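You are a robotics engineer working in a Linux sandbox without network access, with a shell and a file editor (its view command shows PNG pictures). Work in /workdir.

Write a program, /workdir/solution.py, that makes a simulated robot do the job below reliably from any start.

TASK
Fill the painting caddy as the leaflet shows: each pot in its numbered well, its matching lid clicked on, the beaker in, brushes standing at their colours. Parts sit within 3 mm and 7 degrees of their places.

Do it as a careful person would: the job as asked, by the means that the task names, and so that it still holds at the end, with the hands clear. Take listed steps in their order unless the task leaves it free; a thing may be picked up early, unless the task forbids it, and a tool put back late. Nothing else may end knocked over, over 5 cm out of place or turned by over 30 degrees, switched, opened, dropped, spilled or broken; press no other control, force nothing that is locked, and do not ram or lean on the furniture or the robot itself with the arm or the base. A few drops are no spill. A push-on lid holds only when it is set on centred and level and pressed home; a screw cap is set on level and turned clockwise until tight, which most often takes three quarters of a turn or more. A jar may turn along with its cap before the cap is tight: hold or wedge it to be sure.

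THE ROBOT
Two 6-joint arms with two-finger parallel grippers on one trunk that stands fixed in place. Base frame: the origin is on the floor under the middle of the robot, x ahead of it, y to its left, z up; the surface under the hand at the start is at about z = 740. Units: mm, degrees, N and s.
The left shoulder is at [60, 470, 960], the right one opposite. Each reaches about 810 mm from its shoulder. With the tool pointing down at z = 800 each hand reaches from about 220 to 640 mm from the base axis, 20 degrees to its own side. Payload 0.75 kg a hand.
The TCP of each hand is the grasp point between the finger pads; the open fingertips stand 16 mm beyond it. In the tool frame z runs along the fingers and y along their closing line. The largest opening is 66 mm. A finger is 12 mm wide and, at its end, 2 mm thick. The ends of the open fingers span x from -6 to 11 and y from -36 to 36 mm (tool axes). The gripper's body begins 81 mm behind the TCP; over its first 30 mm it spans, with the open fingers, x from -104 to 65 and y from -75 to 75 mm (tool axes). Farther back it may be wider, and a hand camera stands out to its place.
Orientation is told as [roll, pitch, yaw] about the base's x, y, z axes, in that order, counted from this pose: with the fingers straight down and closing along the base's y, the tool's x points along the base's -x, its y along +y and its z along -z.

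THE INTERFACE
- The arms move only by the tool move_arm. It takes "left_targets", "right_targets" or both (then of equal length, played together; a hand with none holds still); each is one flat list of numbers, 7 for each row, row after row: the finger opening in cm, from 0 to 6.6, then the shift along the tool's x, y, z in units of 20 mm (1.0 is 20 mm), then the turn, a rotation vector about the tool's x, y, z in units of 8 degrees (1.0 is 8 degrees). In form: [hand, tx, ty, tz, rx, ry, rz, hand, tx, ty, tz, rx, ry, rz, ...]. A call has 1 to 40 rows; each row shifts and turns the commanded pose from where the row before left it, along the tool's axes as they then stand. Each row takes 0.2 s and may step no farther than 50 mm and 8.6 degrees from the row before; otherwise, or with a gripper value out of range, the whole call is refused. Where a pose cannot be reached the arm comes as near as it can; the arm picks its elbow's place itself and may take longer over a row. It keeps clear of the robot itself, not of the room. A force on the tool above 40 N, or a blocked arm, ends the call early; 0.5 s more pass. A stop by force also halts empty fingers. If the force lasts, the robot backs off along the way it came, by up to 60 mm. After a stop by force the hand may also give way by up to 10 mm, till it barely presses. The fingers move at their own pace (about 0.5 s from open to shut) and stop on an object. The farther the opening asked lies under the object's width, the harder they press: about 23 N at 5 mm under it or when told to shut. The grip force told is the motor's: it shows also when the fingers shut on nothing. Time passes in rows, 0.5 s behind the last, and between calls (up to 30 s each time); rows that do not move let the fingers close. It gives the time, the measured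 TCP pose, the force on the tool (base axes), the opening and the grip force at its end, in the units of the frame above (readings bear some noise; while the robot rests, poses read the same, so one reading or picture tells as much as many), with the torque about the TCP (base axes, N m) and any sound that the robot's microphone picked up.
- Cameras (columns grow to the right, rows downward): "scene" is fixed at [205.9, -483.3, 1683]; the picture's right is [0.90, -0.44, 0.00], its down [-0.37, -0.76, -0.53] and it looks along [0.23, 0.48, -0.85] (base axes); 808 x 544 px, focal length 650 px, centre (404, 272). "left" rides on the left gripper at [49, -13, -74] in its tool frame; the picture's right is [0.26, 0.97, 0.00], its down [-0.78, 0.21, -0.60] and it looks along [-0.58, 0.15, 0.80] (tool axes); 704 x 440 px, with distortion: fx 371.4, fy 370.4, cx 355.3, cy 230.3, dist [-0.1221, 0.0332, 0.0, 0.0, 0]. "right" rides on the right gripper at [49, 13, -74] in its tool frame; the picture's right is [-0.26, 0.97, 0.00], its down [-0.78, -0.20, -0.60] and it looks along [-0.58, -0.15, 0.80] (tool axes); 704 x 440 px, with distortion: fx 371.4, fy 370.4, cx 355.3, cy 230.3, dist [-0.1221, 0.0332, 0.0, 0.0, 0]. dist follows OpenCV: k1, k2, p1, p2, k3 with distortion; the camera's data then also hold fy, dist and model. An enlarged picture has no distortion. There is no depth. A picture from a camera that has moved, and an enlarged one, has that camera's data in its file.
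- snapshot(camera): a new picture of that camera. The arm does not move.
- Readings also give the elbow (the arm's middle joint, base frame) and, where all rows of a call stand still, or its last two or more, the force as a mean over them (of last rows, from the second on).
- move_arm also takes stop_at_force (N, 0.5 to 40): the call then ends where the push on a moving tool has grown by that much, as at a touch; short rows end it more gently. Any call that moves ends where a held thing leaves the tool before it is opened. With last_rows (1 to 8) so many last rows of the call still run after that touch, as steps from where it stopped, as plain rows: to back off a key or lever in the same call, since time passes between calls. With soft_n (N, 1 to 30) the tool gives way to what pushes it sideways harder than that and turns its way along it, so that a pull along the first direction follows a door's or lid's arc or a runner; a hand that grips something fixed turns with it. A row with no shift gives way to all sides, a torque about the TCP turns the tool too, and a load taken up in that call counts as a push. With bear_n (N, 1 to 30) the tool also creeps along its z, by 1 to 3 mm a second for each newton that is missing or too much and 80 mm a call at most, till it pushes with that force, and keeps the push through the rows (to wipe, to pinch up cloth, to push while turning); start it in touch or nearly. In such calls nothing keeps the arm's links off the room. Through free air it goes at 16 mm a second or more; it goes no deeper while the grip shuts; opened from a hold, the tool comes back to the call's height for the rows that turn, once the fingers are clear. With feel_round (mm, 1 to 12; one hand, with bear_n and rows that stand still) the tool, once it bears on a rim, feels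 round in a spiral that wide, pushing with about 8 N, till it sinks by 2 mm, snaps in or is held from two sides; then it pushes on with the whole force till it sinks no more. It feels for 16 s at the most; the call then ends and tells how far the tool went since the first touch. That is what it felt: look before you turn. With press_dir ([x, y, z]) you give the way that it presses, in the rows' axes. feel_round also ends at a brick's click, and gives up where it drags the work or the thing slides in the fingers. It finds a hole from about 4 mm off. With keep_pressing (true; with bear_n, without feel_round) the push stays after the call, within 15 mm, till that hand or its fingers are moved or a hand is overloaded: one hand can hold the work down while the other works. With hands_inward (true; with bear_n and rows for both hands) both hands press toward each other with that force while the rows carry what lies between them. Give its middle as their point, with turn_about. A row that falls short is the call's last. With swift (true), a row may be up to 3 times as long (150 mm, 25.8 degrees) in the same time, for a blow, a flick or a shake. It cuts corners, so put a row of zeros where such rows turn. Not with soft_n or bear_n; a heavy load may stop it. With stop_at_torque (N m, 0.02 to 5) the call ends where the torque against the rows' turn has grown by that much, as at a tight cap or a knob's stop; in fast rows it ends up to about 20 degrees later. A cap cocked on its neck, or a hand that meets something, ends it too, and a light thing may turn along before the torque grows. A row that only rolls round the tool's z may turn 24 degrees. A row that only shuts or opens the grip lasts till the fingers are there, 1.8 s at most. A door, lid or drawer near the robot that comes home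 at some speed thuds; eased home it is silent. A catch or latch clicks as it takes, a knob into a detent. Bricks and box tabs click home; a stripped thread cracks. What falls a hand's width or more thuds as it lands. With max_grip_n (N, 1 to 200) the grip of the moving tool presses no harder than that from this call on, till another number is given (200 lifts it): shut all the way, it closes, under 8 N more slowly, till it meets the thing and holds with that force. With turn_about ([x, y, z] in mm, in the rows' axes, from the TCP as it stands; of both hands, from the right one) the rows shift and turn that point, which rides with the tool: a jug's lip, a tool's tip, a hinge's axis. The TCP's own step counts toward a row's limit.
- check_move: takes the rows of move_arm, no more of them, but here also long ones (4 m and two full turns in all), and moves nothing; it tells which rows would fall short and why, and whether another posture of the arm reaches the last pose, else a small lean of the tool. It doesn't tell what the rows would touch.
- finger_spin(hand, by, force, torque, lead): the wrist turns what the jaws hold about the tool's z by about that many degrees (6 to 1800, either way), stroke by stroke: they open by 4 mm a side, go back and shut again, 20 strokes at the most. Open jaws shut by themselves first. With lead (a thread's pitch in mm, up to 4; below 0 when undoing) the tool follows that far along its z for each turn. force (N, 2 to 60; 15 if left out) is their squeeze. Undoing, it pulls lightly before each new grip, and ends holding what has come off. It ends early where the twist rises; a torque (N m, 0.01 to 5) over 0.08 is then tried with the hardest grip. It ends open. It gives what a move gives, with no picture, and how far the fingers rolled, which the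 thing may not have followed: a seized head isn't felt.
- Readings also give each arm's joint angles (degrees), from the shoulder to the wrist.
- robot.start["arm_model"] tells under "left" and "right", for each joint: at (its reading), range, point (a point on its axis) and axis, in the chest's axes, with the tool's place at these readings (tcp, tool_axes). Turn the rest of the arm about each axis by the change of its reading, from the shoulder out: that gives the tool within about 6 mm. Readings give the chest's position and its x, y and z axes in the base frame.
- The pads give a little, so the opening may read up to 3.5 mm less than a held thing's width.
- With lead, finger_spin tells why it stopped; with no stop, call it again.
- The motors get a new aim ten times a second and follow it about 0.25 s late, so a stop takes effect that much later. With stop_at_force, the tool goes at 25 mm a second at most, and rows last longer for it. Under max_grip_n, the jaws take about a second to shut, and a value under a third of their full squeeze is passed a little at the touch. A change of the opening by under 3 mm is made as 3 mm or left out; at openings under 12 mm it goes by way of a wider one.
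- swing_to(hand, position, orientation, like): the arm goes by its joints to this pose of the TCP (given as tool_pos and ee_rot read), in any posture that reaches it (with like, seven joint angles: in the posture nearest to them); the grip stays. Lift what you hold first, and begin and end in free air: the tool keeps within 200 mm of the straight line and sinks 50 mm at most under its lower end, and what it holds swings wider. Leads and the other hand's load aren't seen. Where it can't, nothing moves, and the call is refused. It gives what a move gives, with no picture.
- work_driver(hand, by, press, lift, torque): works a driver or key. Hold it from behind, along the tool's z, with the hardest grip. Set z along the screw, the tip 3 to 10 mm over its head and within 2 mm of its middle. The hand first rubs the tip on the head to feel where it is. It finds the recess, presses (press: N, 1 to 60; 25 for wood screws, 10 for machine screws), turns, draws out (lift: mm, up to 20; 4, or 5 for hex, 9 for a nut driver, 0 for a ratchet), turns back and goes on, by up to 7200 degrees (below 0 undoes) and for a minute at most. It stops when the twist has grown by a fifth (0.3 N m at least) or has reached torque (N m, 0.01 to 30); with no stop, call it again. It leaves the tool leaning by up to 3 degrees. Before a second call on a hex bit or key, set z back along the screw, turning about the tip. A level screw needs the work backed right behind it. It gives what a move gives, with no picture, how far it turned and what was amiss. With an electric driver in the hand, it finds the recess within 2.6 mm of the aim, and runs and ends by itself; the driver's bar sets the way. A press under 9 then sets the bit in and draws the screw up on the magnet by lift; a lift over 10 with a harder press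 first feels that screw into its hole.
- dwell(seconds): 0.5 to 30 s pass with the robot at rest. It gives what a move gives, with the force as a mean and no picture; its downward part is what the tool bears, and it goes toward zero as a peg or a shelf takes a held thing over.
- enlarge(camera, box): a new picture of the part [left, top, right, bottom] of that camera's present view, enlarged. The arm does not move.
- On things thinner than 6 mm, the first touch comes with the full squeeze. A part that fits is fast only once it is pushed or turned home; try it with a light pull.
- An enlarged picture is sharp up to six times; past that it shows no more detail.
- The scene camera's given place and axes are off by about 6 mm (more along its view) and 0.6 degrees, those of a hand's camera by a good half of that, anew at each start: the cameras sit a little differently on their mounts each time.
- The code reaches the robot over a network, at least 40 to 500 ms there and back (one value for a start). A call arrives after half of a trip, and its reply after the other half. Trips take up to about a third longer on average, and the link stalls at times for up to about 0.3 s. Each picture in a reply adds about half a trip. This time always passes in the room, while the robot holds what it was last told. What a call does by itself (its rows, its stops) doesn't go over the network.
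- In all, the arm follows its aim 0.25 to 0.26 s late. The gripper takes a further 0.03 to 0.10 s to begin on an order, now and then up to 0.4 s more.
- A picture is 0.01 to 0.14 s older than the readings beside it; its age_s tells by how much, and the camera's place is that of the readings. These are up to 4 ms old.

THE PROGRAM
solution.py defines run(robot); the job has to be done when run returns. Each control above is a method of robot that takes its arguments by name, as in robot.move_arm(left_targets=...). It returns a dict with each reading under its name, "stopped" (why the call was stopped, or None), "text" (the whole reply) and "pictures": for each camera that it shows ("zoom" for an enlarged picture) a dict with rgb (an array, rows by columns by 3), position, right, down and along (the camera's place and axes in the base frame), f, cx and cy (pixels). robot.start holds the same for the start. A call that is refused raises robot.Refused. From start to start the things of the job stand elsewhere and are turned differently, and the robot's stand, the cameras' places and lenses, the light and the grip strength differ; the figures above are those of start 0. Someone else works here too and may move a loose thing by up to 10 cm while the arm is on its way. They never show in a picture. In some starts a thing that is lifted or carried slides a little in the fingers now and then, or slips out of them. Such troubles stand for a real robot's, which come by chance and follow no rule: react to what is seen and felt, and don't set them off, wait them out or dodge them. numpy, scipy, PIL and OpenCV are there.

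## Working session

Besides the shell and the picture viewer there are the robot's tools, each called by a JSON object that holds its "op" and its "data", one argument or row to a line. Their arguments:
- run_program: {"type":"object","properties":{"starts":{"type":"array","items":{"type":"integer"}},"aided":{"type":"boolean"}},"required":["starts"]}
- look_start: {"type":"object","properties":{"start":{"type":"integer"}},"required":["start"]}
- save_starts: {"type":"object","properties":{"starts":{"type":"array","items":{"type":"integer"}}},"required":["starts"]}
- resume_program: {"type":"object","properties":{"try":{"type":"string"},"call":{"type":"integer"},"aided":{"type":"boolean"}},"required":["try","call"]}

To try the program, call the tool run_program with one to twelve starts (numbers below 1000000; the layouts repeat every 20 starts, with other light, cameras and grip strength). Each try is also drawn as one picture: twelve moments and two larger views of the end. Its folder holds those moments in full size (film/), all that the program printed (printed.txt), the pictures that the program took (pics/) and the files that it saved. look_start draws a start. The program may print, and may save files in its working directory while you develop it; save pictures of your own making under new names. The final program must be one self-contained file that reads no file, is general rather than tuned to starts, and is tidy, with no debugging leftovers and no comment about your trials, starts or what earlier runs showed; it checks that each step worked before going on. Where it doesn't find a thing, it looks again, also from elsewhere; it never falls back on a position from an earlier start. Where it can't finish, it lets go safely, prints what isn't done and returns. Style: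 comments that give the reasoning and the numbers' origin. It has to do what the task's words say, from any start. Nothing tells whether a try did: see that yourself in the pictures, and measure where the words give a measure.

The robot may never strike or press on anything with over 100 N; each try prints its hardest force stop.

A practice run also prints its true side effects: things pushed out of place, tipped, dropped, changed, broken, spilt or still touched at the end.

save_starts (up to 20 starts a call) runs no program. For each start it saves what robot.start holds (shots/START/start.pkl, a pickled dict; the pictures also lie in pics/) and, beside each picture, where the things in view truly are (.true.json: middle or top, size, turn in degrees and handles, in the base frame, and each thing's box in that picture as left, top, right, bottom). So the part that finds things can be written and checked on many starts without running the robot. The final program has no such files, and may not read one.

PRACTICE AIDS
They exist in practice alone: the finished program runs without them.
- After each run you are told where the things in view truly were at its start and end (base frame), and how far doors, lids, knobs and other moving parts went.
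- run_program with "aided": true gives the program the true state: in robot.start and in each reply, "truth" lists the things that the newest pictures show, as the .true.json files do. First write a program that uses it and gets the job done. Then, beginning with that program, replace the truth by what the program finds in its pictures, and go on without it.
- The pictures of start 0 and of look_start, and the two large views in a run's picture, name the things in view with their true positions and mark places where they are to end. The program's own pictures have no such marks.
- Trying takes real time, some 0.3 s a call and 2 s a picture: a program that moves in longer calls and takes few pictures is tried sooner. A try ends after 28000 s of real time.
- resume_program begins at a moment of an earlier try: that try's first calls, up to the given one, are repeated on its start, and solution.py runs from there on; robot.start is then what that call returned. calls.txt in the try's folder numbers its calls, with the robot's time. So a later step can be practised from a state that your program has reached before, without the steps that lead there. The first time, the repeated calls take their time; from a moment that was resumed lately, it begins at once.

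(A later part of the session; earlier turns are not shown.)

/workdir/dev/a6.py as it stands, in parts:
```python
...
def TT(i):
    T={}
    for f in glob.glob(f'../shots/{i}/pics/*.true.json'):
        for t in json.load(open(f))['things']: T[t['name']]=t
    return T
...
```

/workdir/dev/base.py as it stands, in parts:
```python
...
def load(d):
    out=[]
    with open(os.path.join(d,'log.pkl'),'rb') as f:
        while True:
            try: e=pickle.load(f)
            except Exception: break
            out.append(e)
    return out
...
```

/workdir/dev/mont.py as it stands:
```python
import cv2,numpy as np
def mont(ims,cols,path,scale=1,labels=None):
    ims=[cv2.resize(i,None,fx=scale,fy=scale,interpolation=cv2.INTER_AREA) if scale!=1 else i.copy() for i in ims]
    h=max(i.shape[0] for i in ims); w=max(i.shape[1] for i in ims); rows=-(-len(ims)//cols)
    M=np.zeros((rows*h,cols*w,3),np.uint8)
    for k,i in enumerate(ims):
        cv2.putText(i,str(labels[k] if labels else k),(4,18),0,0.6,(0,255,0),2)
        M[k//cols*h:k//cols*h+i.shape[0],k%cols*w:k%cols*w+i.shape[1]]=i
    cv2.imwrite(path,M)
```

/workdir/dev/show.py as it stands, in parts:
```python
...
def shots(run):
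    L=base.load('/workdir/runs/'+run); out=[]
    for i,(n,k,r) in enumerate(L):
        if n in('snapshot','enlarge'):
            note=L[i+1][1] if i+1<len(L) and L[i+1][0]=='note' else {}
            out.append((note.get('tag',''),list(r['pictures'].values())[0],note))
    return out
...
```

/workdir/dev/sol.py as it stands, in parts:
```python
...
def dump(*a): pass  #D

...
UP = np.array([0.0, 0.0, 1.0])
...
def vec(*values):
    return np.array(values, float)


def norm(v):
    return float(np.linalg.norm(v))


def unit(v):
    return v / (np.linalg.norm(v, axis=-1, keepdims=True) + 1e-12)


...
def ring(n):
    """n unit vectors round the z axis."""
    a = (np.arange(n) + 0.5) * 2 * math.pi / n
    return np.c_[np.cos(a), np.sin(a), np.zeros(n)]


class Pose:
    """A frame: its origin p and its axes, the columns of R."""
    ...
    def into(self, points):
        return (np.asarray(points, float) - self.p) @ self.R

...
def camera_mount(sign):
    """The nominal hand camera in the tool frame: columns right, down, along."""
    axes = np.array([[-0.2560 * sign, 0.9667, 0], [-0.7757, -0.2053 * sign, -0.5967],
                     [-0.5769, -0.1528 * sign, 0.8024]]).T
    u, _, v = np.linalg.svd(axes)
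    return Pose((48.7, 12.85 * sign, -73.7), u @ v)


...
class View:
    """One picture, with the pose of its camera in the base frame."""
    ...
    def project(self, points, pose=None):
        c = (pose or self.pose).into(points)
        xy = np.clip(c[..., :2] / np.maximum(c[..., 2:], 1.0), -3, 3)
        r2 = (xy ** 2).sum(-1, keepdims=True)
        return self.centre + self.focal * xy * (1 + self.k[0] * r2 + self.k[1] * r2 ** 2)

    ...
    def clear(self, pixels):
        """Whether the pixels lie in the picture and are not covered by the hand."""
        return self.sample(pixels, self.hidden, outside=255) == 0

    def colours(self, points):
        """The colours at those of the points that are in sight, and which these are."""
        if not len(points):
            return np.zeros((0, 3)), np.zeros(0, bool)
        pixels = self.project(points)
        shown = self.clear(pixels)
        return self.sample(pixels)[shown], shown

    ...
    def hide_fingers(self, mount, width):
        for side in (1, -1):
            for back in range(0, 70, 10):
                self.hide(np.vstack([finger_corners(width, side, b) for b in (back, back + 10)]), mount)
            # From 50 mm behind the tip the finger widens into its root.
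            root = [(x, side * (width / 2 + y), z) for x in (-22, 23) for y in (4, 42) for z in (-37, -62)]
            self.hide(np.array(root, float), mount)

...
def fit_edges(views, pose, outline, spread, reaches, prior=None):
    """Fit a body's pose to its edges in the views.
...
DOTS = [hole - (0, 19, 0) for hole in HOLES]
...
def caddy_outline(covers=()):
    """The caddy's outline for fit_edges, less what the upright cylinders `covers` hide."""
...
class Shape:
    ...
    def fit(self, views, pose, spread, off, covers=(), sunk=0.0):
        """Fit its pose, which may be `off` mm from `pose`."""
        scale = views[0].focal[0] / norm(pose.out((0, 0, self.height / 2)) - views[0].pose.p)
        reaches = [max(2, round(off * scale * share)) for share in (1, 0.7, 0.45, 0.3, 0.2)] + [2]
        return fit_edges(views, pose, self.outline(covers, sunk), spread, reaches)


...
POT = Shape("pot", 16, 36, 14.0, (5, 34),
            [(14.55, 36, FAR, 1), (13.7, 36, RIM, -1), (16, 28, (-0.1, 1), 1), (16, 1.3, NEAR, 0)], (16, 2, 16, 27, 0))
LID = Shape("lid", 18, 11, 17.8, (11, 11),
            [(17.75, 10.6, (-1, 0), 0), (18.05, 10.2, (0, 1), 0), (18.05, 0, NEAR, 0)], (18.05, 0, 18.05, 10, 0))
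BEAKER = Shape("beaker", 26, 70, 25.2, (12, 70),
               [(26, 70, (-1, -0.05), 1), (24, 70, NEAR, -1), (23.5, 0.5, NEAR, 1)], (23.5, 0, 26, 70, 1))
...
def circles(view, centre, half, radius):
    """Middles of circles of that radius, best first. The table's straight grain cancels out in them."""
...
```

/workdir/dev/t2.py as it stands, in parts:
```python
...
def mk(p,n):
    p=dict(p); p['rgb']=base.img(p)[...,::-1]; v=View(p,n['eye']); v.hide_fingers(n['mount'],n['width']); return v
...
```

View /workdir/runs/019_start2021/film.png

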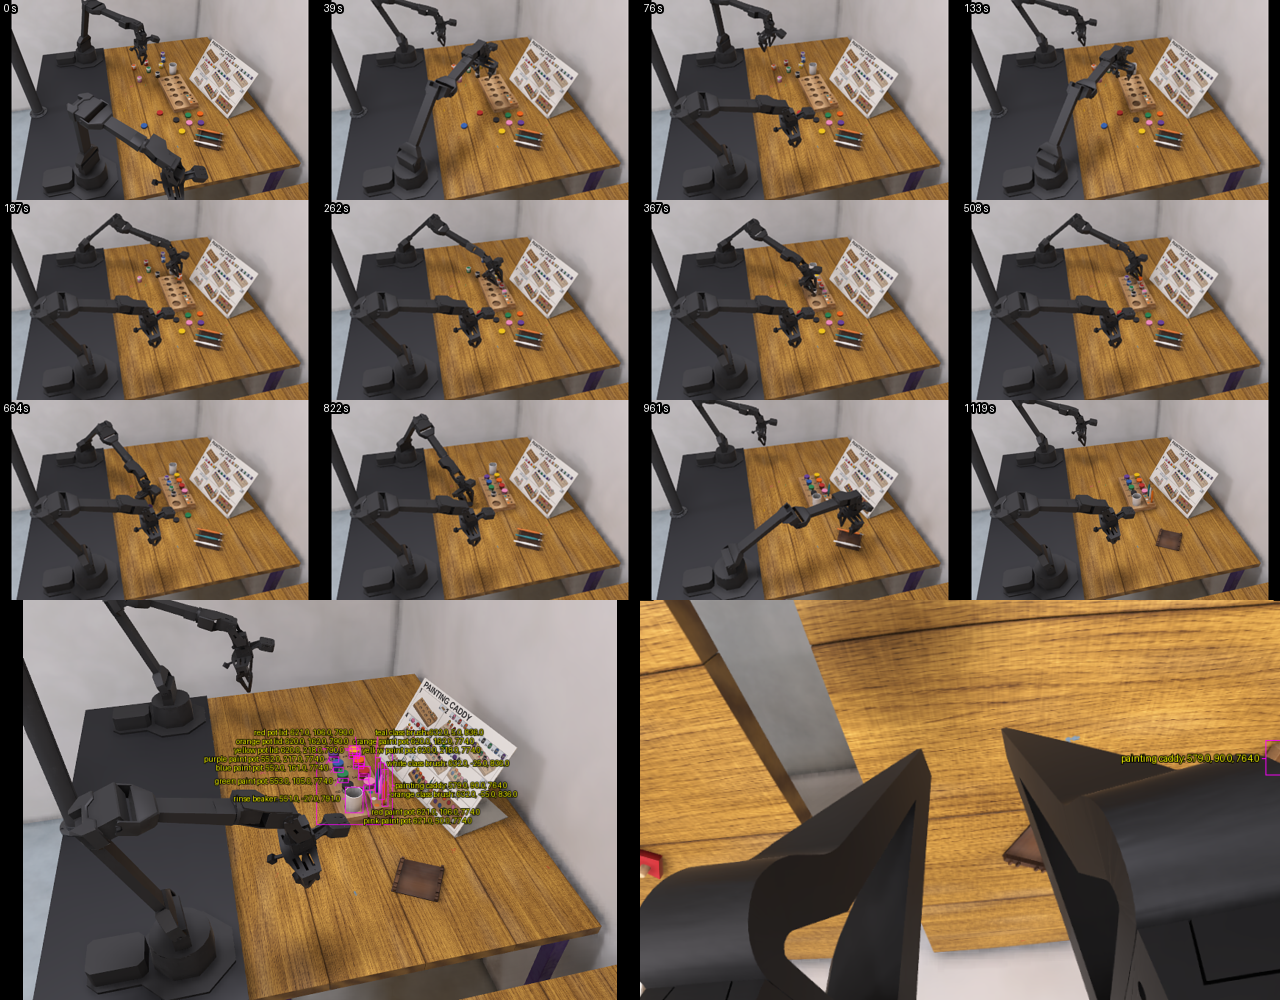

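```bash
cd /workdir/dev; cat t2.py show.py a6.py base.py sh2.py; ls ../runs/019_start2021 | head; ls ../runs/018_start2018 | head -40; ls ../shots | wc -l; ls ../shots/1000
```

```text
from sol import *
import base,show,glob,pickle,time
np.set_printoptions(precision=2,suppress=True,linewidth=200)
def mk(p,n):
    p=dict(p); p['rgb']=base.img(p)[...,::-1]; v=View(p,n['eye']); v.hide_fingers(n['mount'],n['width']); return v
if __name__=='__main__':
  out=[]
  for d in sorted(glob.glob('../runs/008_*')):
    run=d.split('/')[-1]; last=base.load(d)[-1][1]; T=last['T']; C=last['final']; c=T['painting caddy']; P=Pose((*c['centre'][:2],740),rz(c['yaw']))
    W={n:C.out(P.into(t['centre'])) for n,t in T.items()}; t0=time.time()
    for k,(t,p,n) in enumerate(show.shots(run)):
        if t in('cal','leaflet') and k not in(4,9): continue
        v=mk(p,n)
        for sh in(POT,LID,BEAKER):
            for sc,top in circles(v,vec(560,(330 if n['side']=='left' else -200),740+sh.height),330,sh.mouth)[:20]:
                if (abs(C.into(top)[:2])<(165,80)).all(): continue
                f=sh.fit(v,Pose(top-sh.height*UP),(4,4,1,.2,.2,.01),2.5)
                near=min(W,key=lambda m:norm((W[m]-f.pose.p)[:2])); e=(f.pose.p-W[near])[:2]
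                out.append(dict(run=run,k=k,tag=t,shape=sh.name,score=sc,agree=f.agree,vis=f.visible,near=near,e=e,p=f.pose.p,dist=norm(top-v.pose.p),elev=math.degrees(math.asin(unit(v.pose.p-top)[2])),
                    col=sh.colours(v,f.pose,*sh.patch),px=v.project(top),neck=sh.colours(v,f.pose,sh.radius-1,sh.height-4,(.15,1)),tab=np.median(v.rgb[v.hidden==0],0)))
    print(run,len(out),time.time()-t0)
  pickle.dump(out,open('../tmp/det.pkl','wb'))
import sys,base,cv2,re
from mont import mont
def shots(run):
    L=base.load('/workdir/runs/'+run); out=[]
    for i,(n,k,r) in enumerate(L):
        if n in('snapshot','enlarge'):
            note=L[i+1][1] if i+1<len(L) and L[i+1][0]=='note' else {}
            out.append((note.get('tag',''),list(r['pictures'].values())[0],note))
    return out
if __name__=='__main__':
    S=[s for s in shots(sys.argv[1]) if re.search(sys.argv[2],s[0])]
    if len(sys.argv)>5: S=eval('S['+sys.argv[5]+']')
    mont([cv2.resize(base.img(s[1]),(704,int(704*base.img(s[1]).shape[0]/base.img(s[1]).shape[1])),interpolation=cv2.INTER_AREA) for s in S],int(sys.argv[3]),'/workdir/tmp/m.png',float(sys.argv[4]),[s[0] for s in S])
from sol import *
import json,glob
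np.set_printoptions(precision=0,suppress=True,linewidth=220)
LS,RS=vec(60,470,0),vec(60,-470,0)
def D(p,s): return norm((p-s)[:2])
def TT(i):
    T={}
    for f in glob.glob(f'../shots/{i}/pics/*.true.json'):
        for t in json.load(open(f))['things']: T[t['name']]=t
    return T
if __name__=='__main__':
  for i in range(20):
    T=TT(i); c=T['painting caddy']; P=Pose((*c['centre'][:2],740),rz(c['yaw']))
    w=[D(P.out(x),LS) for x in WELLS]
    br=[T.get(n+' class brush') for n in('teal','white','orange')]
    pots=[D(np.array(t['centre']),LS) for n,t in T.items() if 'paint pot' in n]
    b=T.get('rinse beaker')
    print(i,P.p[:2],c['yaw'],'wells',np.array(w)[[1,2,3,7]],'bw',round(D(P.out(BEAKER_WELL),LS)),round(D(P.out(BEAKER_WELL),RS)),'holesR',np.array([D(P.out(h),RS) for h in HOLES]),'L',np.array([D(P.out(h),LS) for h in HOLES]),'pot',round(max(pots)),'bk',b and round(D(np.array(b['centre']),LS)),'br',np.array([D(np.array(t['centre']),RS) for t in br if t]),np.array([t['yaw']+90-bearing(np.array(t['centre'])-RS) for t in br if t]))
import numpy as np, pickle, time, os, cv2
from scipy.spatial.transform import Rotation as Rot
R0=np.diag([-1.,1,-1])
def rv(v): return Rot.from_rotvec(np.radians(v)).as_matrix()
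def tov(R): return np.degrees(Rot.from_matrix(R).as_rotvec())
def Rz(a): return rv([0,0,a])
def Ry(a): return rv([0,a,0])
def Rx(a): return rv([a,0,0])
def from_rpy(e): return Rz(e[2])@Ry(e[1])@Rx(e[0])@R0
def to_rpy(R): return Rot.from_matrix(R@R0).as_euler('xyz',degrees=True)
def tool(heading,lean,roll=0): return Rz(heading)@Ry(-lean)@R0@Rz(roll)
SH={'left':np.array([60,470,960.]),'right':np.array([60,-470,960.])}
def heading(side,p): d=np.array(p[:2])-SH[side][:2]; return np.degrees(np.arctan2(d[1],d[0]))
class Rec:
    """records calls and replies"""
    def __init__(s,robot):
        s.r=robot; s.Refused=robot.Refused; s.start=robot.start; s.f=open('log.pkl','wb'); s.n=0
        s.put('start',{},robot.start)
    def put(s,name,kw,r):
        o=dict(r); 
        o['pictures']={c:{k:(cv2.imencode('.jpg',v[...,::-1],[1,97,cv2.IMWRITE_JPEG_SAMPLING_FACTOR,cv2.IMWRITE_JPEG_SAMPLING_FACTOR_444])[1] if k=='rgb' else v) for k,v in p.items()} for c,p in r.get('pictures',{}).items()}
        pickle.dump((name,kw,o),s.f); s.f.flush()
    def note(s,**kw): pickle.dump(('note',kw,{'pictures':{}}),s.f); s.f.flush()
    def __getattr__(s,name):
        def call(**kw):
            r=getattr(s.r,name)(**kw); s.n+=1; s.put(name,kw,r); return r
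        return call
def load(d):
    out=[]
    with open(os.path.join(d,'log.pkl'),'rb') as f:
        while True:
            try: e=pickle.load(f)
            except Exception: break
            out.append(e)
    return out
def img(p): return cv2.imdecode(p['rgb'],1)
class Arm:
    def __init__(s,robot,side):
        s.robot=robot; s.side=side; s.r=robot.start; s.grip=66
        s.p=s.pos()+[4,0,8]; s.R=R0.copy()
    def pos(s): return np.array(s.r[s.side+'_tool_pos'])
    def rot(s): return from_rpy(s.r[s.side+'_ee_rot'])
    def swing(s,p,R):
        s.r=s.robot.swing_to(hand=s.side,position=[float(x) for x in p],orientation=[float(x) for x in to_rpy(R)]); s.p=np.array(p,float); s.R=R
    def rows(s,p,R=None,step=40,turn=8,grip=None,hold=0):
        if R is None: R=s.R
        if grip is not None: s.grip=grip
        p=np.array(p,float); w=tov(s.R.T@R); d=p-s.p
        n=int(max(1,np.ceil(np.linalg.norm(d)/step),np.ceil(np.linalg.norm(w)/turn))); out=[]
        for i in range(n):
            out+=[s.grip/10,*(s.R.T@d/n/20),*(w/n/8)]; s.R=s.R@rv(w/n)
        s.p=p; s.R=R
        return [float(x) for x in out+[s.grip/10,0,0,0,0,0,0]*hold]
    def send(s,rows,**kw):
        for i in range(0,len(rows),280):
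            s.r=s.robot.move_arm(**{s.side+'_targets':rows[i:i+280]},**kw)
            if s.r['stopped']: print('STOP',s.r['stopped']); break
        return s.r
    def go(s,p,R=None,step=40,turn=8,grip=None,hold=1,**kw):
        r=s.send(s.rows(p,R,step,turn,grip,hold),**kw)
        if hasattr(s.robot,'note'): s.robot.note(side=s.side,cp=s.p.copy(),cR=s.R.copy())
        return r
    def snap(s): return s.robot.snapshot(camera=s.side)
import sys,base,cv2,re,show
from mont import mont
S=[]; cache={}
for a in sys.argv[3:]:
    run,ns=a.split(':'); 
    if run not in cache: cache[run]=show.shots(run)
    for n in ns.split(','): S+=[(run[-4:]+' '+s[0],s[1]) for s in cache[run] if s[0].split(' ')[0]==n]
mont([cv2.resize(base.img(s[1]),(704,440),interpolation=cv2.INTER_AREA) for s in S],int(sys.argv[1]),'/workdir/tmp/m.png',float(sys.argv[2]),[s[0] for s in S])
calls.txt
film
film.png
pics
printed.txt
solution.py
black_pot.job
blue_lid.job
blue_pot.job
calls.txt
film
film.png
green_lid.job
green_pot.job
log.pkl
log.txt
orange_brush.job
orange_lid.job
orange_pot.job
pics
pink_lid.job
pink_pot.job
printed.txt
purple_pot.job
red_lid.job
red_pot.job
solution.py
survey.job
teal_brush.job
white_beaker.job
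white_brush.job
yellow_lid.job
yellow_pot.job
60
pics
start.pkl
```

```bash
cd /workdir/dev; cat > c8.py <<'EOF'
from t2 import *
from a6 import TT
import sys
out=[]; ref=[]
for d in sorted(glob.glob('../runs/008_*')+glob.glob('../runs/01[4678]*')):
    run=d.split('/')[-1]; st=int(run.split('start')[1]); T=TT(st%20)
    S=show.shots(run)
    for k,(t,p,n) in enumerate(S):
        if 'eye' not in n: continue
        iscal='cal' in t
        if not(k<24 or 'hover' in t or 'reach' in t or 'survey' in t or 'find' in t): continue
        if k>260: continue
        v=mk(p,n)
        if iscal and n.get('caddy') is not None:
            C=n['caddy']; f=fit_edges([v],C,caddy_outline(),(10,10,10,3,3,3),(14,10,6,4,3,2))
            if f.share>.7:
                pts=np.array([(x,y,30.) for x in range(-150,60,7) for y in (-66,-56,8,68)])
                col=v.colours(f.pose.out(pts))[0]
                dots=[v.colours(f.pose.out(dt+3*ring(8)))[0] for dt in DOTS]
                fing=v.rgb[(v.hidden>0)&(cv2.erode(v.hidden,np.ones((15,15)))>0)]
                ref.append((run,n['side'],np.median(col,0),[np.median(x,0) if len(x) else None for x in dots],np.median(fing,0)))
        if iscal and k not in (4,9): continue
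        for name,th in T.items():
            sh=LID if 'lid' in name else POT if 'pot' in name else BEAKER if 'beaker' in name else None
            if not sh: continue
            c=vec(*th['centre'][:2],740); px=v.project(c[None]+sh.height*UP)
            if not v.clear(px)[0] or v.pose.into(c)[2]<30: continue
            cs=circles(v,c+sh.height*UP,36,sh.mouth)
            if not cs or norm(cs[0][:2]-c[:2])>12: continue
            f=sh.fit([v],Pose(cs[0]-sh.height*UP),(4,4,1,.2,.2,.01),2.5)
            if f.share>(0.78 if sh is LID else .62) and f.agree>36:
                col=v.colours(f.pose.out(ring(24)*sh.patch[0]+sh.patch[1]*UP))[0]
                if len(col)<8: continue
                o=np.tile(ring(36),(4,1)); pts=o*sh.radius+np.repeat(np.linspace(0.55,0.85,4)*sh.side[3],36)[:,None]*UP
                fa=(unit(f.pose.into(v.pose.p)-pts)*o).sum(1)
                w=v.colours(f.pose.out(pts[fa>0.25]))[0]
                o=ring(24); pts=(sh.mouth+.6)*o+(sh.height-4)*UP
                neck=v.colours(f.pose.out(pts[(unit(f.pose.into(v.pose.p)-pts)*o).sum(1)>0.2]))[0]
                out.append(dict(col=name.split()[0],shape=sh.name,run=run,side=n['side'],tag=t,top=np.median(col,0),wall=w,neck=neck,dist=norm(v.pose.p-c),elev=unit(v.pose.p-c)[2]))
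    print(run,len(out),flush=True)
pickle.dump((out,ref),open('../tmp/col8.pkl','wb')); print(len(out))
EOF
time python3 c8.py | tail -3
cat > c9.py <<'EOF'
from sol import *
import pickle
np.set_printoptions(precision=2,suppress=True,linewidth=220)
out,ref=pickle.load(open('../tmp/col8.pkl','rb'))
for run in sorted({r[0] for r in ref}):
    for side in('left','right'):
        R=[r for r in ref if r[0]==run and r[1]==side]
        if not R: continue
        pl=np.median([r[2] for r in R],0); fi=np.median([r[4] for r in R],0)
        N=[o['neck'] for o in out if o['run']==run and o['side']==side and o['shape']!='lid' and len(o['neck'])]
        N=np.vstack(N) if N else np.zeros((0,3)); N=N[N.max(1)<245] if len(N) else N
        nk=np.median(N/N[:,1:2],0) if len(N) else None
        B=[o['top'] for o in out if o['run']==run and o['side']==side and o['col']=='black']
        bl=np.median(B,0) if B else None
        wd=[r[3][1] for r in R if r[3][1] is not None]
        print(run,side[0],'plate',pl.round(),pl/pl[1],'fing',fi/fi[1],'neck',nk,'black',None if bl is None else (bl/bl[1]),'dot',np.median(wd,0).round())
EOF
python3 c9.py
```

```text
018_start2019 3183
018_start2020 3517
3517
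008_start22 l plate [209. 168. 122.] [1.25 1.   0.73] fing [1.09 1.   0.9 ] neck [1.02 1.   0.99] black None dot [252. 250. 244.]
008_start22 r plate [211. 170. 128.] [1.24 1.   0.75] fing [1.11 1.   0.99] neck [1.03 1.   1.  ] black None dot [244. 245. 250.]
008_start23 l plate [193. 144. 103.] [1.34 1.   0.71] fing [1.2 1.  0.9] neck [1.08 1.   0.97] black [1.06 1.   1.05] dot [252. 240. 231.]
008_start23 r plate [213. 164. 116.] [1.29 1.   0.7 ] fing [1.13 1.   0.9 ] neck None black None dot [254. 251. 247.]
008_start25 l plate [226. 176. 132.] [1.29 1.   0.75] fing [1.14 1.   0.93] neck [1.06 1.   1.  ] black [1.06 1.   1.08] dot [254. 252. 247.]
008_start25 r plate [208. 164. 122.] [1.27 1.   0.74] fing [1.13 1.   0.94] neck [1.06 1.   0.99] black None dot [238. 234. 240.]
008_start26 l plate [182. 141. 101.] [1.29 1.   0.72] fing [1.1  1.   0.89] neck [1.05 1.   0.98] black None dot [247. 236. 231.]
008_start26 r plate [182. 148. 106.] [1.23 1.   0.71] fing [1.09 1.   0.85] neck None black None dot [216. 219. 220.]
008_start27 l plate [209. 170. 133.] [1.23 1.   0.78] fing [1.07 1.   0.96] neck [1.01 1.   1.03] black [0.99 1.   1.11] dot [252. 250. 246.]
008_start27 r plate [195. 160. 123.] [1.22 1.   0.77] fing [1.05 1.   0.99] neck [1.   1.   1.01] black [0.98 1.   1.06] dot [229. 233. 240.]
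008_start29 l plate [215. 164. 111.] [1.32 1.   0.68] fing [1.16 1.   0.83] neck [1.08 1.   0.93] black [1.07 1.   0.97] dot [253. 243. 233.]
008_start29 r plate [228. 171. 115.] [1.33 1.   0.67] fing [1.14 1.   0.87] neck [1.11 1.   0.89] black None dot [254. 254. 249.]
008_start30 l plate [168. 131.  94.] [1.28 1.   0.72] fing [1.12 1.   0.88] neck [1.02 1.   1.  ] black [1.02 1.   1.05] dot [205. 204. 203.]
008_start30 r plate [201. 165. 122.] [1.22 1.   0.74] fing [1.06 1.   0.95] neck [1.01 1.   0.99] black None dot [240. 248. 252.]
008_start31 l plate [214. 162. 120.] [1.31 1.   0.74] fing [1.16 1.   0.9 ] neck [1.06 1.   0.99] black [1.04 1.   1.08] dot [248. 238. 238.]
008_start31 r plate [203. 160. 116.] [1.27 1.   0.72] fing [1.06 1.   0.91] neck None black None dot [252. 254. 254.]
008_start33 l plate [199. 155. 113.] [1.29 1.   0.73] fing [1.13 1.   0.88] neck [1.05 1.   0.98] black [1.03 1.   1.04] dot [251. 245. 241.]
008_start33 r plate [248. 223. 174.] [1.11 1.   0.78] fing [0.96 1.   1.04] neck [1.01 1.   0.95] black None dot [254. 254. 254.]
008_start39 l plate [184. 139.  98.] [1.32 1.   0.7 ] fing [1.19 1.   0.88] neck [1.08 1.   0.97] black [1.07 1.   1.04] dot [229. 215. 211.]
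008_start39 r plate [178. 143. 104.] [1.25 1.   0.73] fing [1.04 1.   0.93] neck None black None dot [222. 229. 238.]
014_start2000 l plate [230. 176. 120.] [1.31 1.   0.68] fing [1.12 1.   0.87] neck [1.07 1.   0.93] black [1.07 1.   0.96] dot [251. 245. 234.]
014_start2000 r plate [198. 153. 107.] [1.29 1.   0.7 ] fing [1.12 1.   0.86] neck [1.05 1.   0.94] black [1.04 1.   0.99] dot [242. 239. 234.]
014_start2001 l plate [219. 165. 110.] [1.33 1.   0.66] fing [1.14 1.   0.81] neck [1.1  1.   0.92] black [1.06 1.   0.98] dot [254. 251. 241.]
014_start2001 r plate [183. 140.  93.] [1.31 1.   0.66] fing [1.17 1.   0.82] neck [1.07 1.   0.91] black [1.08 1.   0.97] dot [216. 208. 197.]
014_start2002 l plate [214. 168. 125.] [1.28 1.   0.74] fing [1.17 1.   0.92] neck [1.05 1.   0.97] black [1.03 1.   1.02] dot [254. 253. 247.]
014_start2002 r plate [220. 186. 137.] [1.19 1.   0.73] fing [1.05 1.   0.92] neck [1.   1.   0.97] black [0.98 1.   1.05] dot [245. 254. 253.]
014_start2003 l plate [254. 237. 169.] [1.07 1.   0.72] fing [1.13 1.   0.89] neck [1.07 1.   0.93] black [1.03 1.   1.04] dot [254. 254. 250.]
014_start2003 r plate [nan nan nan] [nan nan nan] fing [1.12 1.   0.87] neck [1.06 1.   0.95] black [1.06 1.   0.98] dot [254. 254. 247.]
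016_start2000 l plate [230. 176. 121.] [1.31 1.   0.69] fing [1.12 1.   0.87] neck [1.07 1.   0.93] black [1.06 1.   0.97] dot [251. 245. 234.]
016_start2000 r plate [197. 153. 107.] [1.29 1.   0.7 ] fing [1.12 1.   0.86] neck [1.05 1.   0.95] black [1.04 1.   1.  ] dot [242. 239. 234.]
016_start2001 l plate [222. 167. 113.] [1.32 1.   0.68] fing [1.15 1.   0.83] neck [1.09 1.   0.92] black [1.08 1.   0.96] dot [254. 253. 246.]
016_start2001 r plate [183. 140.  92.] [1.31 1.   0.65] fing [1.17 1.   0.82] neck [1.07 1.   0.91] black [1.07 1.   0.94] dot [217. 209. 198.]
016_start2002 l plate [213. 168. 124.] [1.27 1.   0.74] fing [1.16 1.   0.92] neck [1.05 1.   0.97] black [1.02 1.   1.04] dot [254. 254. 248.]
016_start2002 r plate [221. 187. 136.] [1.18 1.   0.73] fing [1.05 1.   0.93] neck [1.   1.   0.97] black [0.98 1.   1.05] dot [245. 254. 254.]
016_start2003 l plate [254. 236. 169.] [1.08 1.   0.72] fing [1.13 1.   0.89] neck [1.06 1.   0.93] black [1.03 1.   1.02] dot [254. 254. 249.]
016_start2003 r plate [nan nan nan] [nan nan nan] fing [1.12 1.   0.87] neck [1.06 1.   0.94] black [1.06 1.   0.98] dot [254. 254. 247.]
016_start2004 l plate [196. 156. 118.] [1.25 1.   0.76] fing [1.07 1.   0.99] neck [1.02 1.   1.02] black [0.99 1.   1.1 ] dot [228. 226. 225.]
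016_start2004 r plate [162. 131. 102.] [1.24 1.   0.78] fing [1.05 1.   0.99] neck [1.01 1.   1.01] black [1.01 1.   1.12] dot [191. 191. 197.]
016_start2005 l plate [244. 198. 150.] [1.23 1.   0.76] fing [1.06 1.   0.97] neck [1.01 1.   1.01] black [0.98 1.   1.08] dot [254. 253. 248.]
016_start2005 r plate [205. 167. 128.] [1.23 1.   0.77] fing [1.09 1.   0.92] neck [1.02 1.   1.01] black [1.01 1.   1.09] dot [233. 235. 238.]
017_start2006 l plate [192. 151. 110.] [1.27 1.   0.73] fing [1.13 1.   0.89] neck [1.04 1.   0.97] black [1.02 1.   1.04] dot [238. 232. 227.]
017_start2006 r plate [198. 163. 121.] [1.22 1.   0.75] fing [1.05 1.   0.94] neck [1.01 1.   0.99] black None dot [233. 239. 245.]
017_start2007 l plate [231. 178. 125.] [1.3 1.  0.7] fing [1.17 1.   0.89] neck [1.08 1.   0.94] black [1.07 1.   0.98] dot [254. 253. 248.]
017_start2007 r plate [209. 159. 111.] [1.32 1.   0.7 ] fing [1.19 1.   0.91] neck [1.09 1.   0.95] black [1.09 1.   0.99] dot [240. 236. 234.]
017_start2008 l plate [228. 171. 119.] [1.33 1.   0.7 ] fing [1.2 1.  0.9] neck [1.1  1.   0.94] black [1.09 1.   0.97] dot [254. 250. 244.]
017_start2008 r plate [225. 176. 119.] [1.28 1.   0.68] fing [1.13 1.   0.81] neck [1.07 1.   0.92] black [1.07 1.   0.95] dot [249. 245. 234.]
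017_start2009 l plate [191. 146.  97.] [1.3  1.   0.66] fing [1.16 1.   0.82] neck [1.07 1.   0.92] black [1.06 1.   0.97] dot [238. 226. 211.]
017_start2009 r plate [203. 152. 104.] [1.33 1.   0.68] fing [1.18 1.   0.81] neck [1.07 1.   0.93] black [1.1  1.   0.95] dot [237. 228. 218.]
017_start2010 l plate [214. 175. 130.] [1.23 1.   0.74] fing [1.08 1.   0.87] neck [1.02 1.   0.98] black [1.   1.   1.03] dot [254. 253. 250.]
017_start2010 r plate [227. 178. 125.] [1.28 1.   0.7 ] fing [1.14 1.   0.87] neck [1.06 1.   0.93] black [1.05 1.   0.98] dot [254. 254. 249.]
017_start2011 l plate [226. 176. 130.] [1.29 1.   0.74] fing [1.14 1.   0.94] neck [1.07 1.   0.99] black [1.03 1.   1.07] dot [254. 253. 250.]
017_start2011 r plate [214. 161. 113.] [1.33 1.   0.7 ] fing [1.11 1.   0.91] neck [1.06 1.   0.99] black [1.05 1.   1.06] dot [251. 247. 249.]
017_start2012 l plate [228. 174. 128.] [1.31 1.   0.74] fing [1.15 1.   0.9 ] neck [1.08 1.   0.96] black [1.05 1.   1.03] dot [253. 252. 247.]
017_start2012 r plate [nan nan nan] [nan nan nan] fing [1.12 1.   0.87] neck [1.06 1.   0.93] black [1.03 1.   0.98] dot [244. 241. 234.]
017_start2013 l plate [199. 155. 114.] [1.28 1.   0.73] fing [1.13 1.   0.89] neck [1.04 1.   0.99] black [1.02 1.   1.05] dot [218. 218. 219.]
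017_start2013 r plate [230. 174. 120.] [1.32 1.   0.69] fing [1.18 1.   0.86] neck [1.09 1.   0.92] black [1.06 1.   1.  ] dot [254. 252. 246.]
017_start2014 l plate [229. 174. 126.] [1.31 1.   0.73] fing [1.17 1.   0.89] neck [1.08 1.   0.95] black [1.06 1.   0.98] dot [254. 252. 244.]
017_start2014 r plate [238. 190. 140.] [1.25 1.   0.73] fing [1.09 1.   0.93] neck [1.05 1.   0.95] black [1.01 1.   1.02] dot [254. 254. 254.]
017_start2015 l plate [205. 160. 118.] [1.28 1.   0.74] fing [1.07 1.   0.96] neck [1.04 1.   1.  ] black [1.02 1.   1.08] dot [251. 246. 246.]
017_start2015 r plate [225. 174. 125.] [1.3  1.   0.72] fing [1.13 1.   0.92] neck [1.07 1.   0.93] black [1.03 1.   1.07] dot [251. 246. 250.]
017_start2016 l plate [211. 168. 121.] [1.26 1.   0.72] fing [1.09 1.   0.92] neck [1.05 1.   0.95] black [1.02 1.   1.02] dot [251. 248. 242.]
017_start2016 r plate [254. 209. 151.] [1.22 1.   0.72] fing [1.16 1.   0.87] neck [1.1  1.   0.93] black [1.02 1.   1.  ] dot [255. 255. 254.]
017_start2017 l plate [254. 213. 149.] [1.19 1.   0.7 ] fing [1.12 1.   0.9 ] neck [1.07 1.   0.93] black [1.02 1.   1.01] dot [254. 254. 249.]
017_start2017 r plate [222. 170. 115.] [1.3  1.   0.68] fing [1.15 1.   0.85] neck [1.06 1.   0.93] black [1.06 1.   0.96] dot [254. 251. 245.]
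018_start2018 l plate [250. 171. 112.] [1.47 1.   0.65] fing [1.37 1.   0.78] neck [1.24 1.   0.87] black [1.24 1.   0.93] dot [254. 243. 220.]
018_start2018 r plate [196. 150. 103.] [1.31 1.   0.68] fing [1.21 1.   0.84] neck [1.05 1.   0.97] black None dot [221. 222. 220.]
018_start2019 l plate [181. 147. 113.] [1.23 1.   0.77] fing [1.05 1.   0.97] neck [0.99 1.   1.03] black [0.95 1.   1.11] dot [231. 237. 244.]
018_start2019 r plate [199. 160. 121.] [1.24 1.   0.75] fing [1.04 1.   1.02] neck [1.   1.   1.02] black [0.96 1.   1.14] dot [252. 254. 254.]
018_start2020 l plate [212. 165. 117.] [1.29 1.   0.71] fing [1.12 1.   0.87] neck [1.04 1.   0.96] black [1.03 1.   1.02] dot [242. 239. 235.]
018_start2020 r plate [219. 176. 125.] [1.24 1.   0.71] fing [1.11 1.   0.9 ] neck [1.02 1.   0.96] black [1.02 1.   1.  ] dot [254. 254. 253.]
numpy/_core/fromnumeric.py:3860: RuntimeWarning: Mean of empty slice.
  return _methods._mean(a, axis=axis, dtype=dtype,
numpy/_core/_methods.py:136: RuntimeWarning: invalid value encountered in divide
  ret = um.true_divide(

real	1m16.101s
user	1m13.630s
sys	0m1.370s
```

```bash
cd /workdir/dev; cat > c10.py <<'EOF'
from sol import *
import pickle,glob,sys
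np.set_printoptions(precision=2,suppress=True,linewidth=220)
rows=[]
for d in sorted(glob.glob('../shots/*'),key=lambda d:int(d.split('/')[-1])):
    s=pickle.load(open(d+'/start.pkl','rb'))
    for side,sign in(('left',-1),('right',1)):
        p=s['pictures'][side]; m=camera_mount(sign); v=View(p,m); v.hide_fingers(m,66)
        mask=cv2.erode(v.hidden,np.ones((41,41)))>0
        f=np.median(v.rgb[mask],0); raw=np.asarray(p['rgb'],np.float32)
        noise=1.48*np.median(abs(raw-cv2.blur(raw,(3,3)))[mask]+0)
        nz=np.sqrt(np.mean(np.minimum((raw-cv2.blur(raw,(3,3)))[mask]**2,100)))
        g=raw[...,1]; a=cv2.GaussianBlur(g,(0,0),1.0); b=cv2.GaussianBlur(g,(0,0),2.5)
        ga=np.hypot(*np.gradient(a)); gb=np.hypot(*np.gradient(b)); top=gb>np.percentile(gb,99.7)
        rows.append((int(d.split('/')[-1]),side[0],f[1],f[0]/f[1],f[2]/f[1],nz,np.percentile(ga[top]/gb[top],75),(raw.max(2)>250).mean(),np.median(g[v.hidden==0])))
pickle.dump(rows,open('../tmp/cams.pkl','wb'))
names='fingG R/G B/G noise sharp burnt medG'.split()
for k,n in enumerate(names):
    R=sorted(rows,key=lambda r:r[2+k]); print(n,'median %.2f'%R[len(R)//2][2+k],'| low',' '.join('%d%s:%.2f'%(r[0],r[1],r[2+k]) for r in R[:6]),'| high',' '.join('%d%s:%.2f'%(r[0],r[1],r[2+k]) for r in R[-6:]))
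EOF
python3 c10.py
```

```text
fingG median 42.41 | low 1038l:29.09 1036r:31.55 7l:32.81 1029l:33.09 1036l:34.07 1018r:34.54 | high 1021r:52.75 1039r:53.17 1024l:53.21 1002l:55.44 0r:59.03 1015l:67.24
R/G median 1.10 | low 1015r:0.98 1034r:0.99 1019l:1.00 1003l:1.00 1013l:1.01 1011r:1.03 | high 1000r:1.17 0l:1.17 1014l:1.17 1036l:1.17 1022l:1.17 1000l:1.27
B/G median 0.94 | low 1000l:0.85 3l:0.86 1035r:0.87 18l:0.87 18r:0.88 5l:0.88 | high 1011l:1.01 1026r:1.02 1029r:1.02 1012r:1.03 1019l:1.04 1002l:1.05
noise median 2.29 | low 1030l:1.30 6l:1.47 1032l:1.52 18l:1.55 1022r:1.57 1029l:1.59 | high 1010r:2.94 1009r:2.95 1005r:3.07 1032r:3.11 7r:3.12 1011r:3.16
sharp median 2.05 | low 11r:1.77 1027r:1.77 19l:1.77 1032l:1.80 16r:1.80 1022r:1.81 | high 1l:2.23 1035r:2.23 1004l:2.23 1038l:2.24 10l:2.25 1033l:2.25
burnt median 0.01 | low 0l:0.00 7l:0.00 7r:0.00 9l:0.00 13r:0.00 1007l:0.00 | high 1024l:0.13 1027l:0.14 1002l:0.14 1024r:0.21 0r:0.32 1015l:0.43
medG median 143.00 | low 1029l:111.00 1038l:111.00 7l:114.00 1005l:117.00 1036r:117.00 12l:118.00 | high 1007r:170.00 1014r:172.00 1024r:172.00 1021r:176.00 0r:181.00 1015l:199.00
```

{"op": "save_starts", "data": {
  "starts": [1040,1041,1042,1043,1044,1045,1046,1047,1048,1049,1050,1051,1052,1053,1054,1055,1056,1057,1058,1059]
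}}

```text
shots/1040: start.pkl, pics/000_scene.true.json, pics/000_right.true.json, pics/000_left.true.json
shots/1041: start.pkl, pics/000_scene.true.json, pics/000_right.true.json, pics/000_left.true.json
shots/1042: start.pkl, pics/000_scene.true.json, pics/000_right.true.json, pics/000_left.true.json
shots/1043: start.pkl, pics/000_scene.true.json, pics/000_right.true.json, pics/000_left.true.json
shots/1044: start.pkl, pics/000_scene.true.json, pics/000_right.true.json, pics/000_left.true.json
shots/1045: start.pkl, pics/000_scene.true.json, pics/000_right.true.json, pics/000_left.true.json
shots/1046: start.pkl, pics/000_scene.true.json, pics/000_right.true.json, pics/000_left.true.json
shots/1047: start.pkl, pics/000_scene.true.json, pics/000_right.true.json, pics/000_left.true.json
shots/1048: start.pkl, pics/000_scene.true.json, pics/000_right.true.json, pics/000_left.true.json
shots/1049: start.pkl, pics/000_scene.true.json, pics/000_right.true.json, pics/000_left.true.json
shots/1050: start.pkl, pics/000_scene.true.json, pics/000_right.true.json, pics/000_left.true.json
shots/1051: start.pkl, pics/000_scene.true.json, pics/000_right.true.json, pics/000_left.true.json
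shots/1052: start.pkl, pics/000_scene.true.json, pics/000_right.true.json, pics/000_left.true.json
shots/1053: start.pkl, pics/000_scene.true.json, pics/000_right.true.json, pics/000_left.true.json
shots/1054: start.pkl, pics/000_scene.true.json, pics/000_right.true.json, pics/000_left.true.json
shots/1055: start.pkl, pics/000_scene.true.json, pics/000_right.true.json, pics/000_left.true.json
shots/1056: start.pkl, pics/000_scene.true.json, pics/000_right.true.json, pics/000_left.true.json
shots/1057: start.pkl, pics/000_scene.true.json, pics/000_right.true.json, pics/000_left.true.json
shots/1058: start.pkl, pics/000_scene.true.json, pics/000_right.true.json, pics/000_left.true.json
shots/1059: start.pkl, pics/000_scene.true.json, pics/000_right.true.json, pics/000_left.true.json
```

{"op": "save_starts", "data": {
  "starts": [1060,1061,1062,1063,1064,1065,1066,1067,1068,1069,1070,1071,1072,1073,1074,1075,1076,1077,1078,1079]
}}

```text
shots/1060: start.pkl, pics/000_scene.true.json, pics/000_right.true.json, pics/000_left.true.json
shots/1061: start.pkl, pics/000_scene.true.json, pics/000_right.true.json, pics/000_left.true.json
shots/1062: start.pkl, pics/000_scene.true.json, pics/000_right.true.json, pics/000_left.true.json
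shots/1063: start.pkl, pics/000_scene.true.json, pics/000_right.true.json, pics/000_left.true.json
shots/1064: start.pkl, pics/000_scene.true.json, pics/000_right.true.json, pics/000_left.true.json
shots/1065: start.pkl, pics/000_scene.true.json, pics/000_right.true.json, pics/000_left.true.json
shots/1066: start.pkl, pics/000_scene.true.json, pics/000_right.true.json, pics/000_left.true.json
shots/1067: start.pkl, pics/000_scene.true.json, pics/000_right.true.json, pics/000_left.true.json
shots/1068: start.pkl, pics/000_scene.true.json, pics/000_right.true.json, pics/000_left.true.json
shots/1069: start.pkl, pics/000_scene.true.json, pics/000_right.true.json, pics/000_left.true.json
shots/1070: start.pkl, pics/000_scene.true.json, pics/000_right.true.json, pics/000_left.true.json
shots/1071: start.pkl, pics/000_scene.true.json, pics/000_right.true.json, pics/000_left.true.json
shots/1072: start.pkl, pics/000_scene.true.json, pics/000_right.true.json, pics/000_left.true.json
shots/1073: start.pkl, pics/000_scene.true.json, pics/000_right.true.json, pics/000_left.true.json
shots/1074: start.pkl, pics/000_scene.true.json, pics/000_right.true.json, pics/000_left.true.json
shots/1075: start.pkl, pics/000_scene.true.json, pics/000_right.true.json, pics/000_left.true.json
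shots/1076: start.pkl, pics/000_scene.true.json, pics/000_right.true.json, pics/000_left.true.json
shots/1077: start.pkl, pics/000_scene.true.json, pics/000_right.true.json, pics/000_left.true.json
shots/1078: start.pkl, pics/000_scene.true.json, pics/000_right.true.json, pics/000_left.true.json
shots/1079: start.pkl, pics/000_scene.true.json, pics/000_right.true.json, pics/000_left.true.json
```

{"op": "save_starts", "data": {
  "starts": [1080,1081,1082,1083,1084,1085,1086,1087,1088,1089,1090,1091,1092,1093,1094,1095,1096,1097,1098,1099]
}}

```text
shots/1080: start.pkl, pics/000_scene.true.json, pics/000_right.true.json, pics/000_left.true.json
shots/1081: start.pkl, pics/000_scene.true.json, pics/000_right.true.json, pics/000_left.true.json
shots/1082: start.pkl, pics/000_scene.true.json, pics/000_right.true.json, pics/000_left.true.json
shots/1083: start.pkl, pics/000_scene.true.json, pics/000_right.true.json, pics/000_left.true.json
shots/1084: start.pkl, pics/000_scene.true.json, pics/000_right.true.json, pics/000_left.true.json
shots/1085: start.pkl, pics/000_scene.true.json, pics/000_right.true.json, pics/000_left.true.json
shots/1086: start.pkl, pics/000_scene.true.json, pics/000_right.true.json, pics/000_left.true.json
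shots/1087: start.pkl, pics/000_scene.true.json, pics/000_right.true.json, pics/000_left.true.json
shots/1088: start.pkl, pics/000_scene.true.json, pics/000_right.true.json, pics/000_left.true.json
shots/1089: start.pkl, pics/000_scene.true.json, pics/000_right.true.json, pics/000_left.true.json
shots/1090: start.pkl, pics/000_scene.true.json, pics/000_right.true.json, pics/000_left.true.json
shots/1091: start.pkl, pics/000_scene.true.json, pics/000_right.true.json, pics/000_left.true.json
shots/1092: start.pkl, pics/000_scene.true.json, pics/000_right.true.json, pics/000_left.true.json
shots/1093: start.pkl, pics/000_scene.true.json, pics/000_right.true.json, pics/000_left.true.json
shots/1094: start.pkl, pics/000_scene.true.json, pics/000_right.true.json, pics/000_left.true.json
shots/1095: start.pkl, pics/000_scene.true.json, pics/000_right.true.json, pics/000_left.true.json
shots/1096: start.pkl, pics/000_scene.true.json, pics/000_right.true.json, pics/000_left.true.json
shots/1097: start.pkl, pics/000_scene.true.json, pics/000_right.true.json, pics/000_left.true.json
shots/1098: start.pkl, pics/000_scene.true.json, pics/000_right.true.json, pics/000_left.true.json
shots/1099: start.pkl, pics/000_scene.true.json, pics/000_right.true.json, pics/000_left.true.json
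```

```bash
cd /workdir/dev; python3 c10.py
```

```text
fingG median 42.31 | low 1038l:29.09 1036r:31.55 1098l:31.80 1040r:31.97 1044l:32.12 7l:32.81 | high 1084l:55.77 1078l:58.88 0r:59.03 1047l:59.75 1059r:62.11 1015l:67.24
R/G median 1.10 | low 1077l:0.93 1074r:0.96 1072r:0.97 1077r:0.97 1015r:0.98 1034r:0.99 | high 1044l:1.20 1048l:1.20 1085r:1.20 1096l:1.21 1040r:1.24 1000l:1.27
B/G median 0.94 | low 1041l:0.81 1000l:0.85 1081l:0.85 1040r:0.86 3l:0.86 1035r:0.87 | high 1056r:1.03 1012r:1.03 1019l:1.04 1002l:1.05 1077r:1.06 1077l:1.08
noise median 2.31 | low 1030l:1.30 1052r:1.38 1079r:1.40 1051l:1.47 6l:1.47 1080r:1.50 | high 1032r:3.11 7r:3.12 1048r:3.12 1060r:3.16 1011r:3.16 1075r:3.16
sharp median 2.05 | low 1051r:1.75 1079r:1.75 11r:1.77 1027r:1.77 19l:1.77 1088l:1.79 | high 1004l:2.23 1070l:2.23 1038l:2.24 10l:2.25 1090r:2.25 1033l:2.25
burnt median 0.02 | low 0l:0.00 7l:0.00 7r:0.00 9l:0.00 13r:0.00 1007l:0.00 | high 1061r:0.28 0r:0.32 1065r:0.33 1078l:0.36 1015l:0.43 1059r:0.45
medG median 143.00 | low 1044l:106.00 1029l:111.00 1038l:111.00 1065l:112.00 1096l:113.00 7l:114.00 | high 1093r:182.00 1047l:183.00 1061r:185.00 1065r:185.00 1015l:199.00 1059r:204.00
```

```bash
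cd /workdir/dev; cat mont.py; python3 - <<'EOF'
import cv2
from mont import mont
L=['1015l','1059r','1078l','1065r','1077l','1000l','1040r','1038l','1044l']
ims=[cv2.imread('../shots/%s/pics/000_%s.png'%(x[:-1],'left' if x[-1]=='l' else 'right')) for x in L]
mont(ims,3,'/workdir/tmp/m.png',0.75,L)
EOF
```

```text
import cv2,numpy as np
def mont(ims,cols,path,scale=1,labels=None):
    ims=[cv2.resize(i,None,fx=scale,fy=scale,interpolation=cv2.INTER_AREA) if scale!=1 else i.copy() for i in ims]
    h=max(i.shape[0] for i in ims); w=max(i.shape[1] for i in ims); rows=-(-len(ims)//cols)
    M=np.zeros((rows*h,cols*w,3),np.uint8)
    for k,i in enumerate(ims):
        cv2.putText(i,str(labels[k] if labels else k),(4,18),0,0.6,(0,255,0),2)
        M[k//cols*h:k//cols*h+i.shape[0],k%cols*w:k%cols*w+i.shape[1]]=i
    cv2.imwrite(path,M)
```

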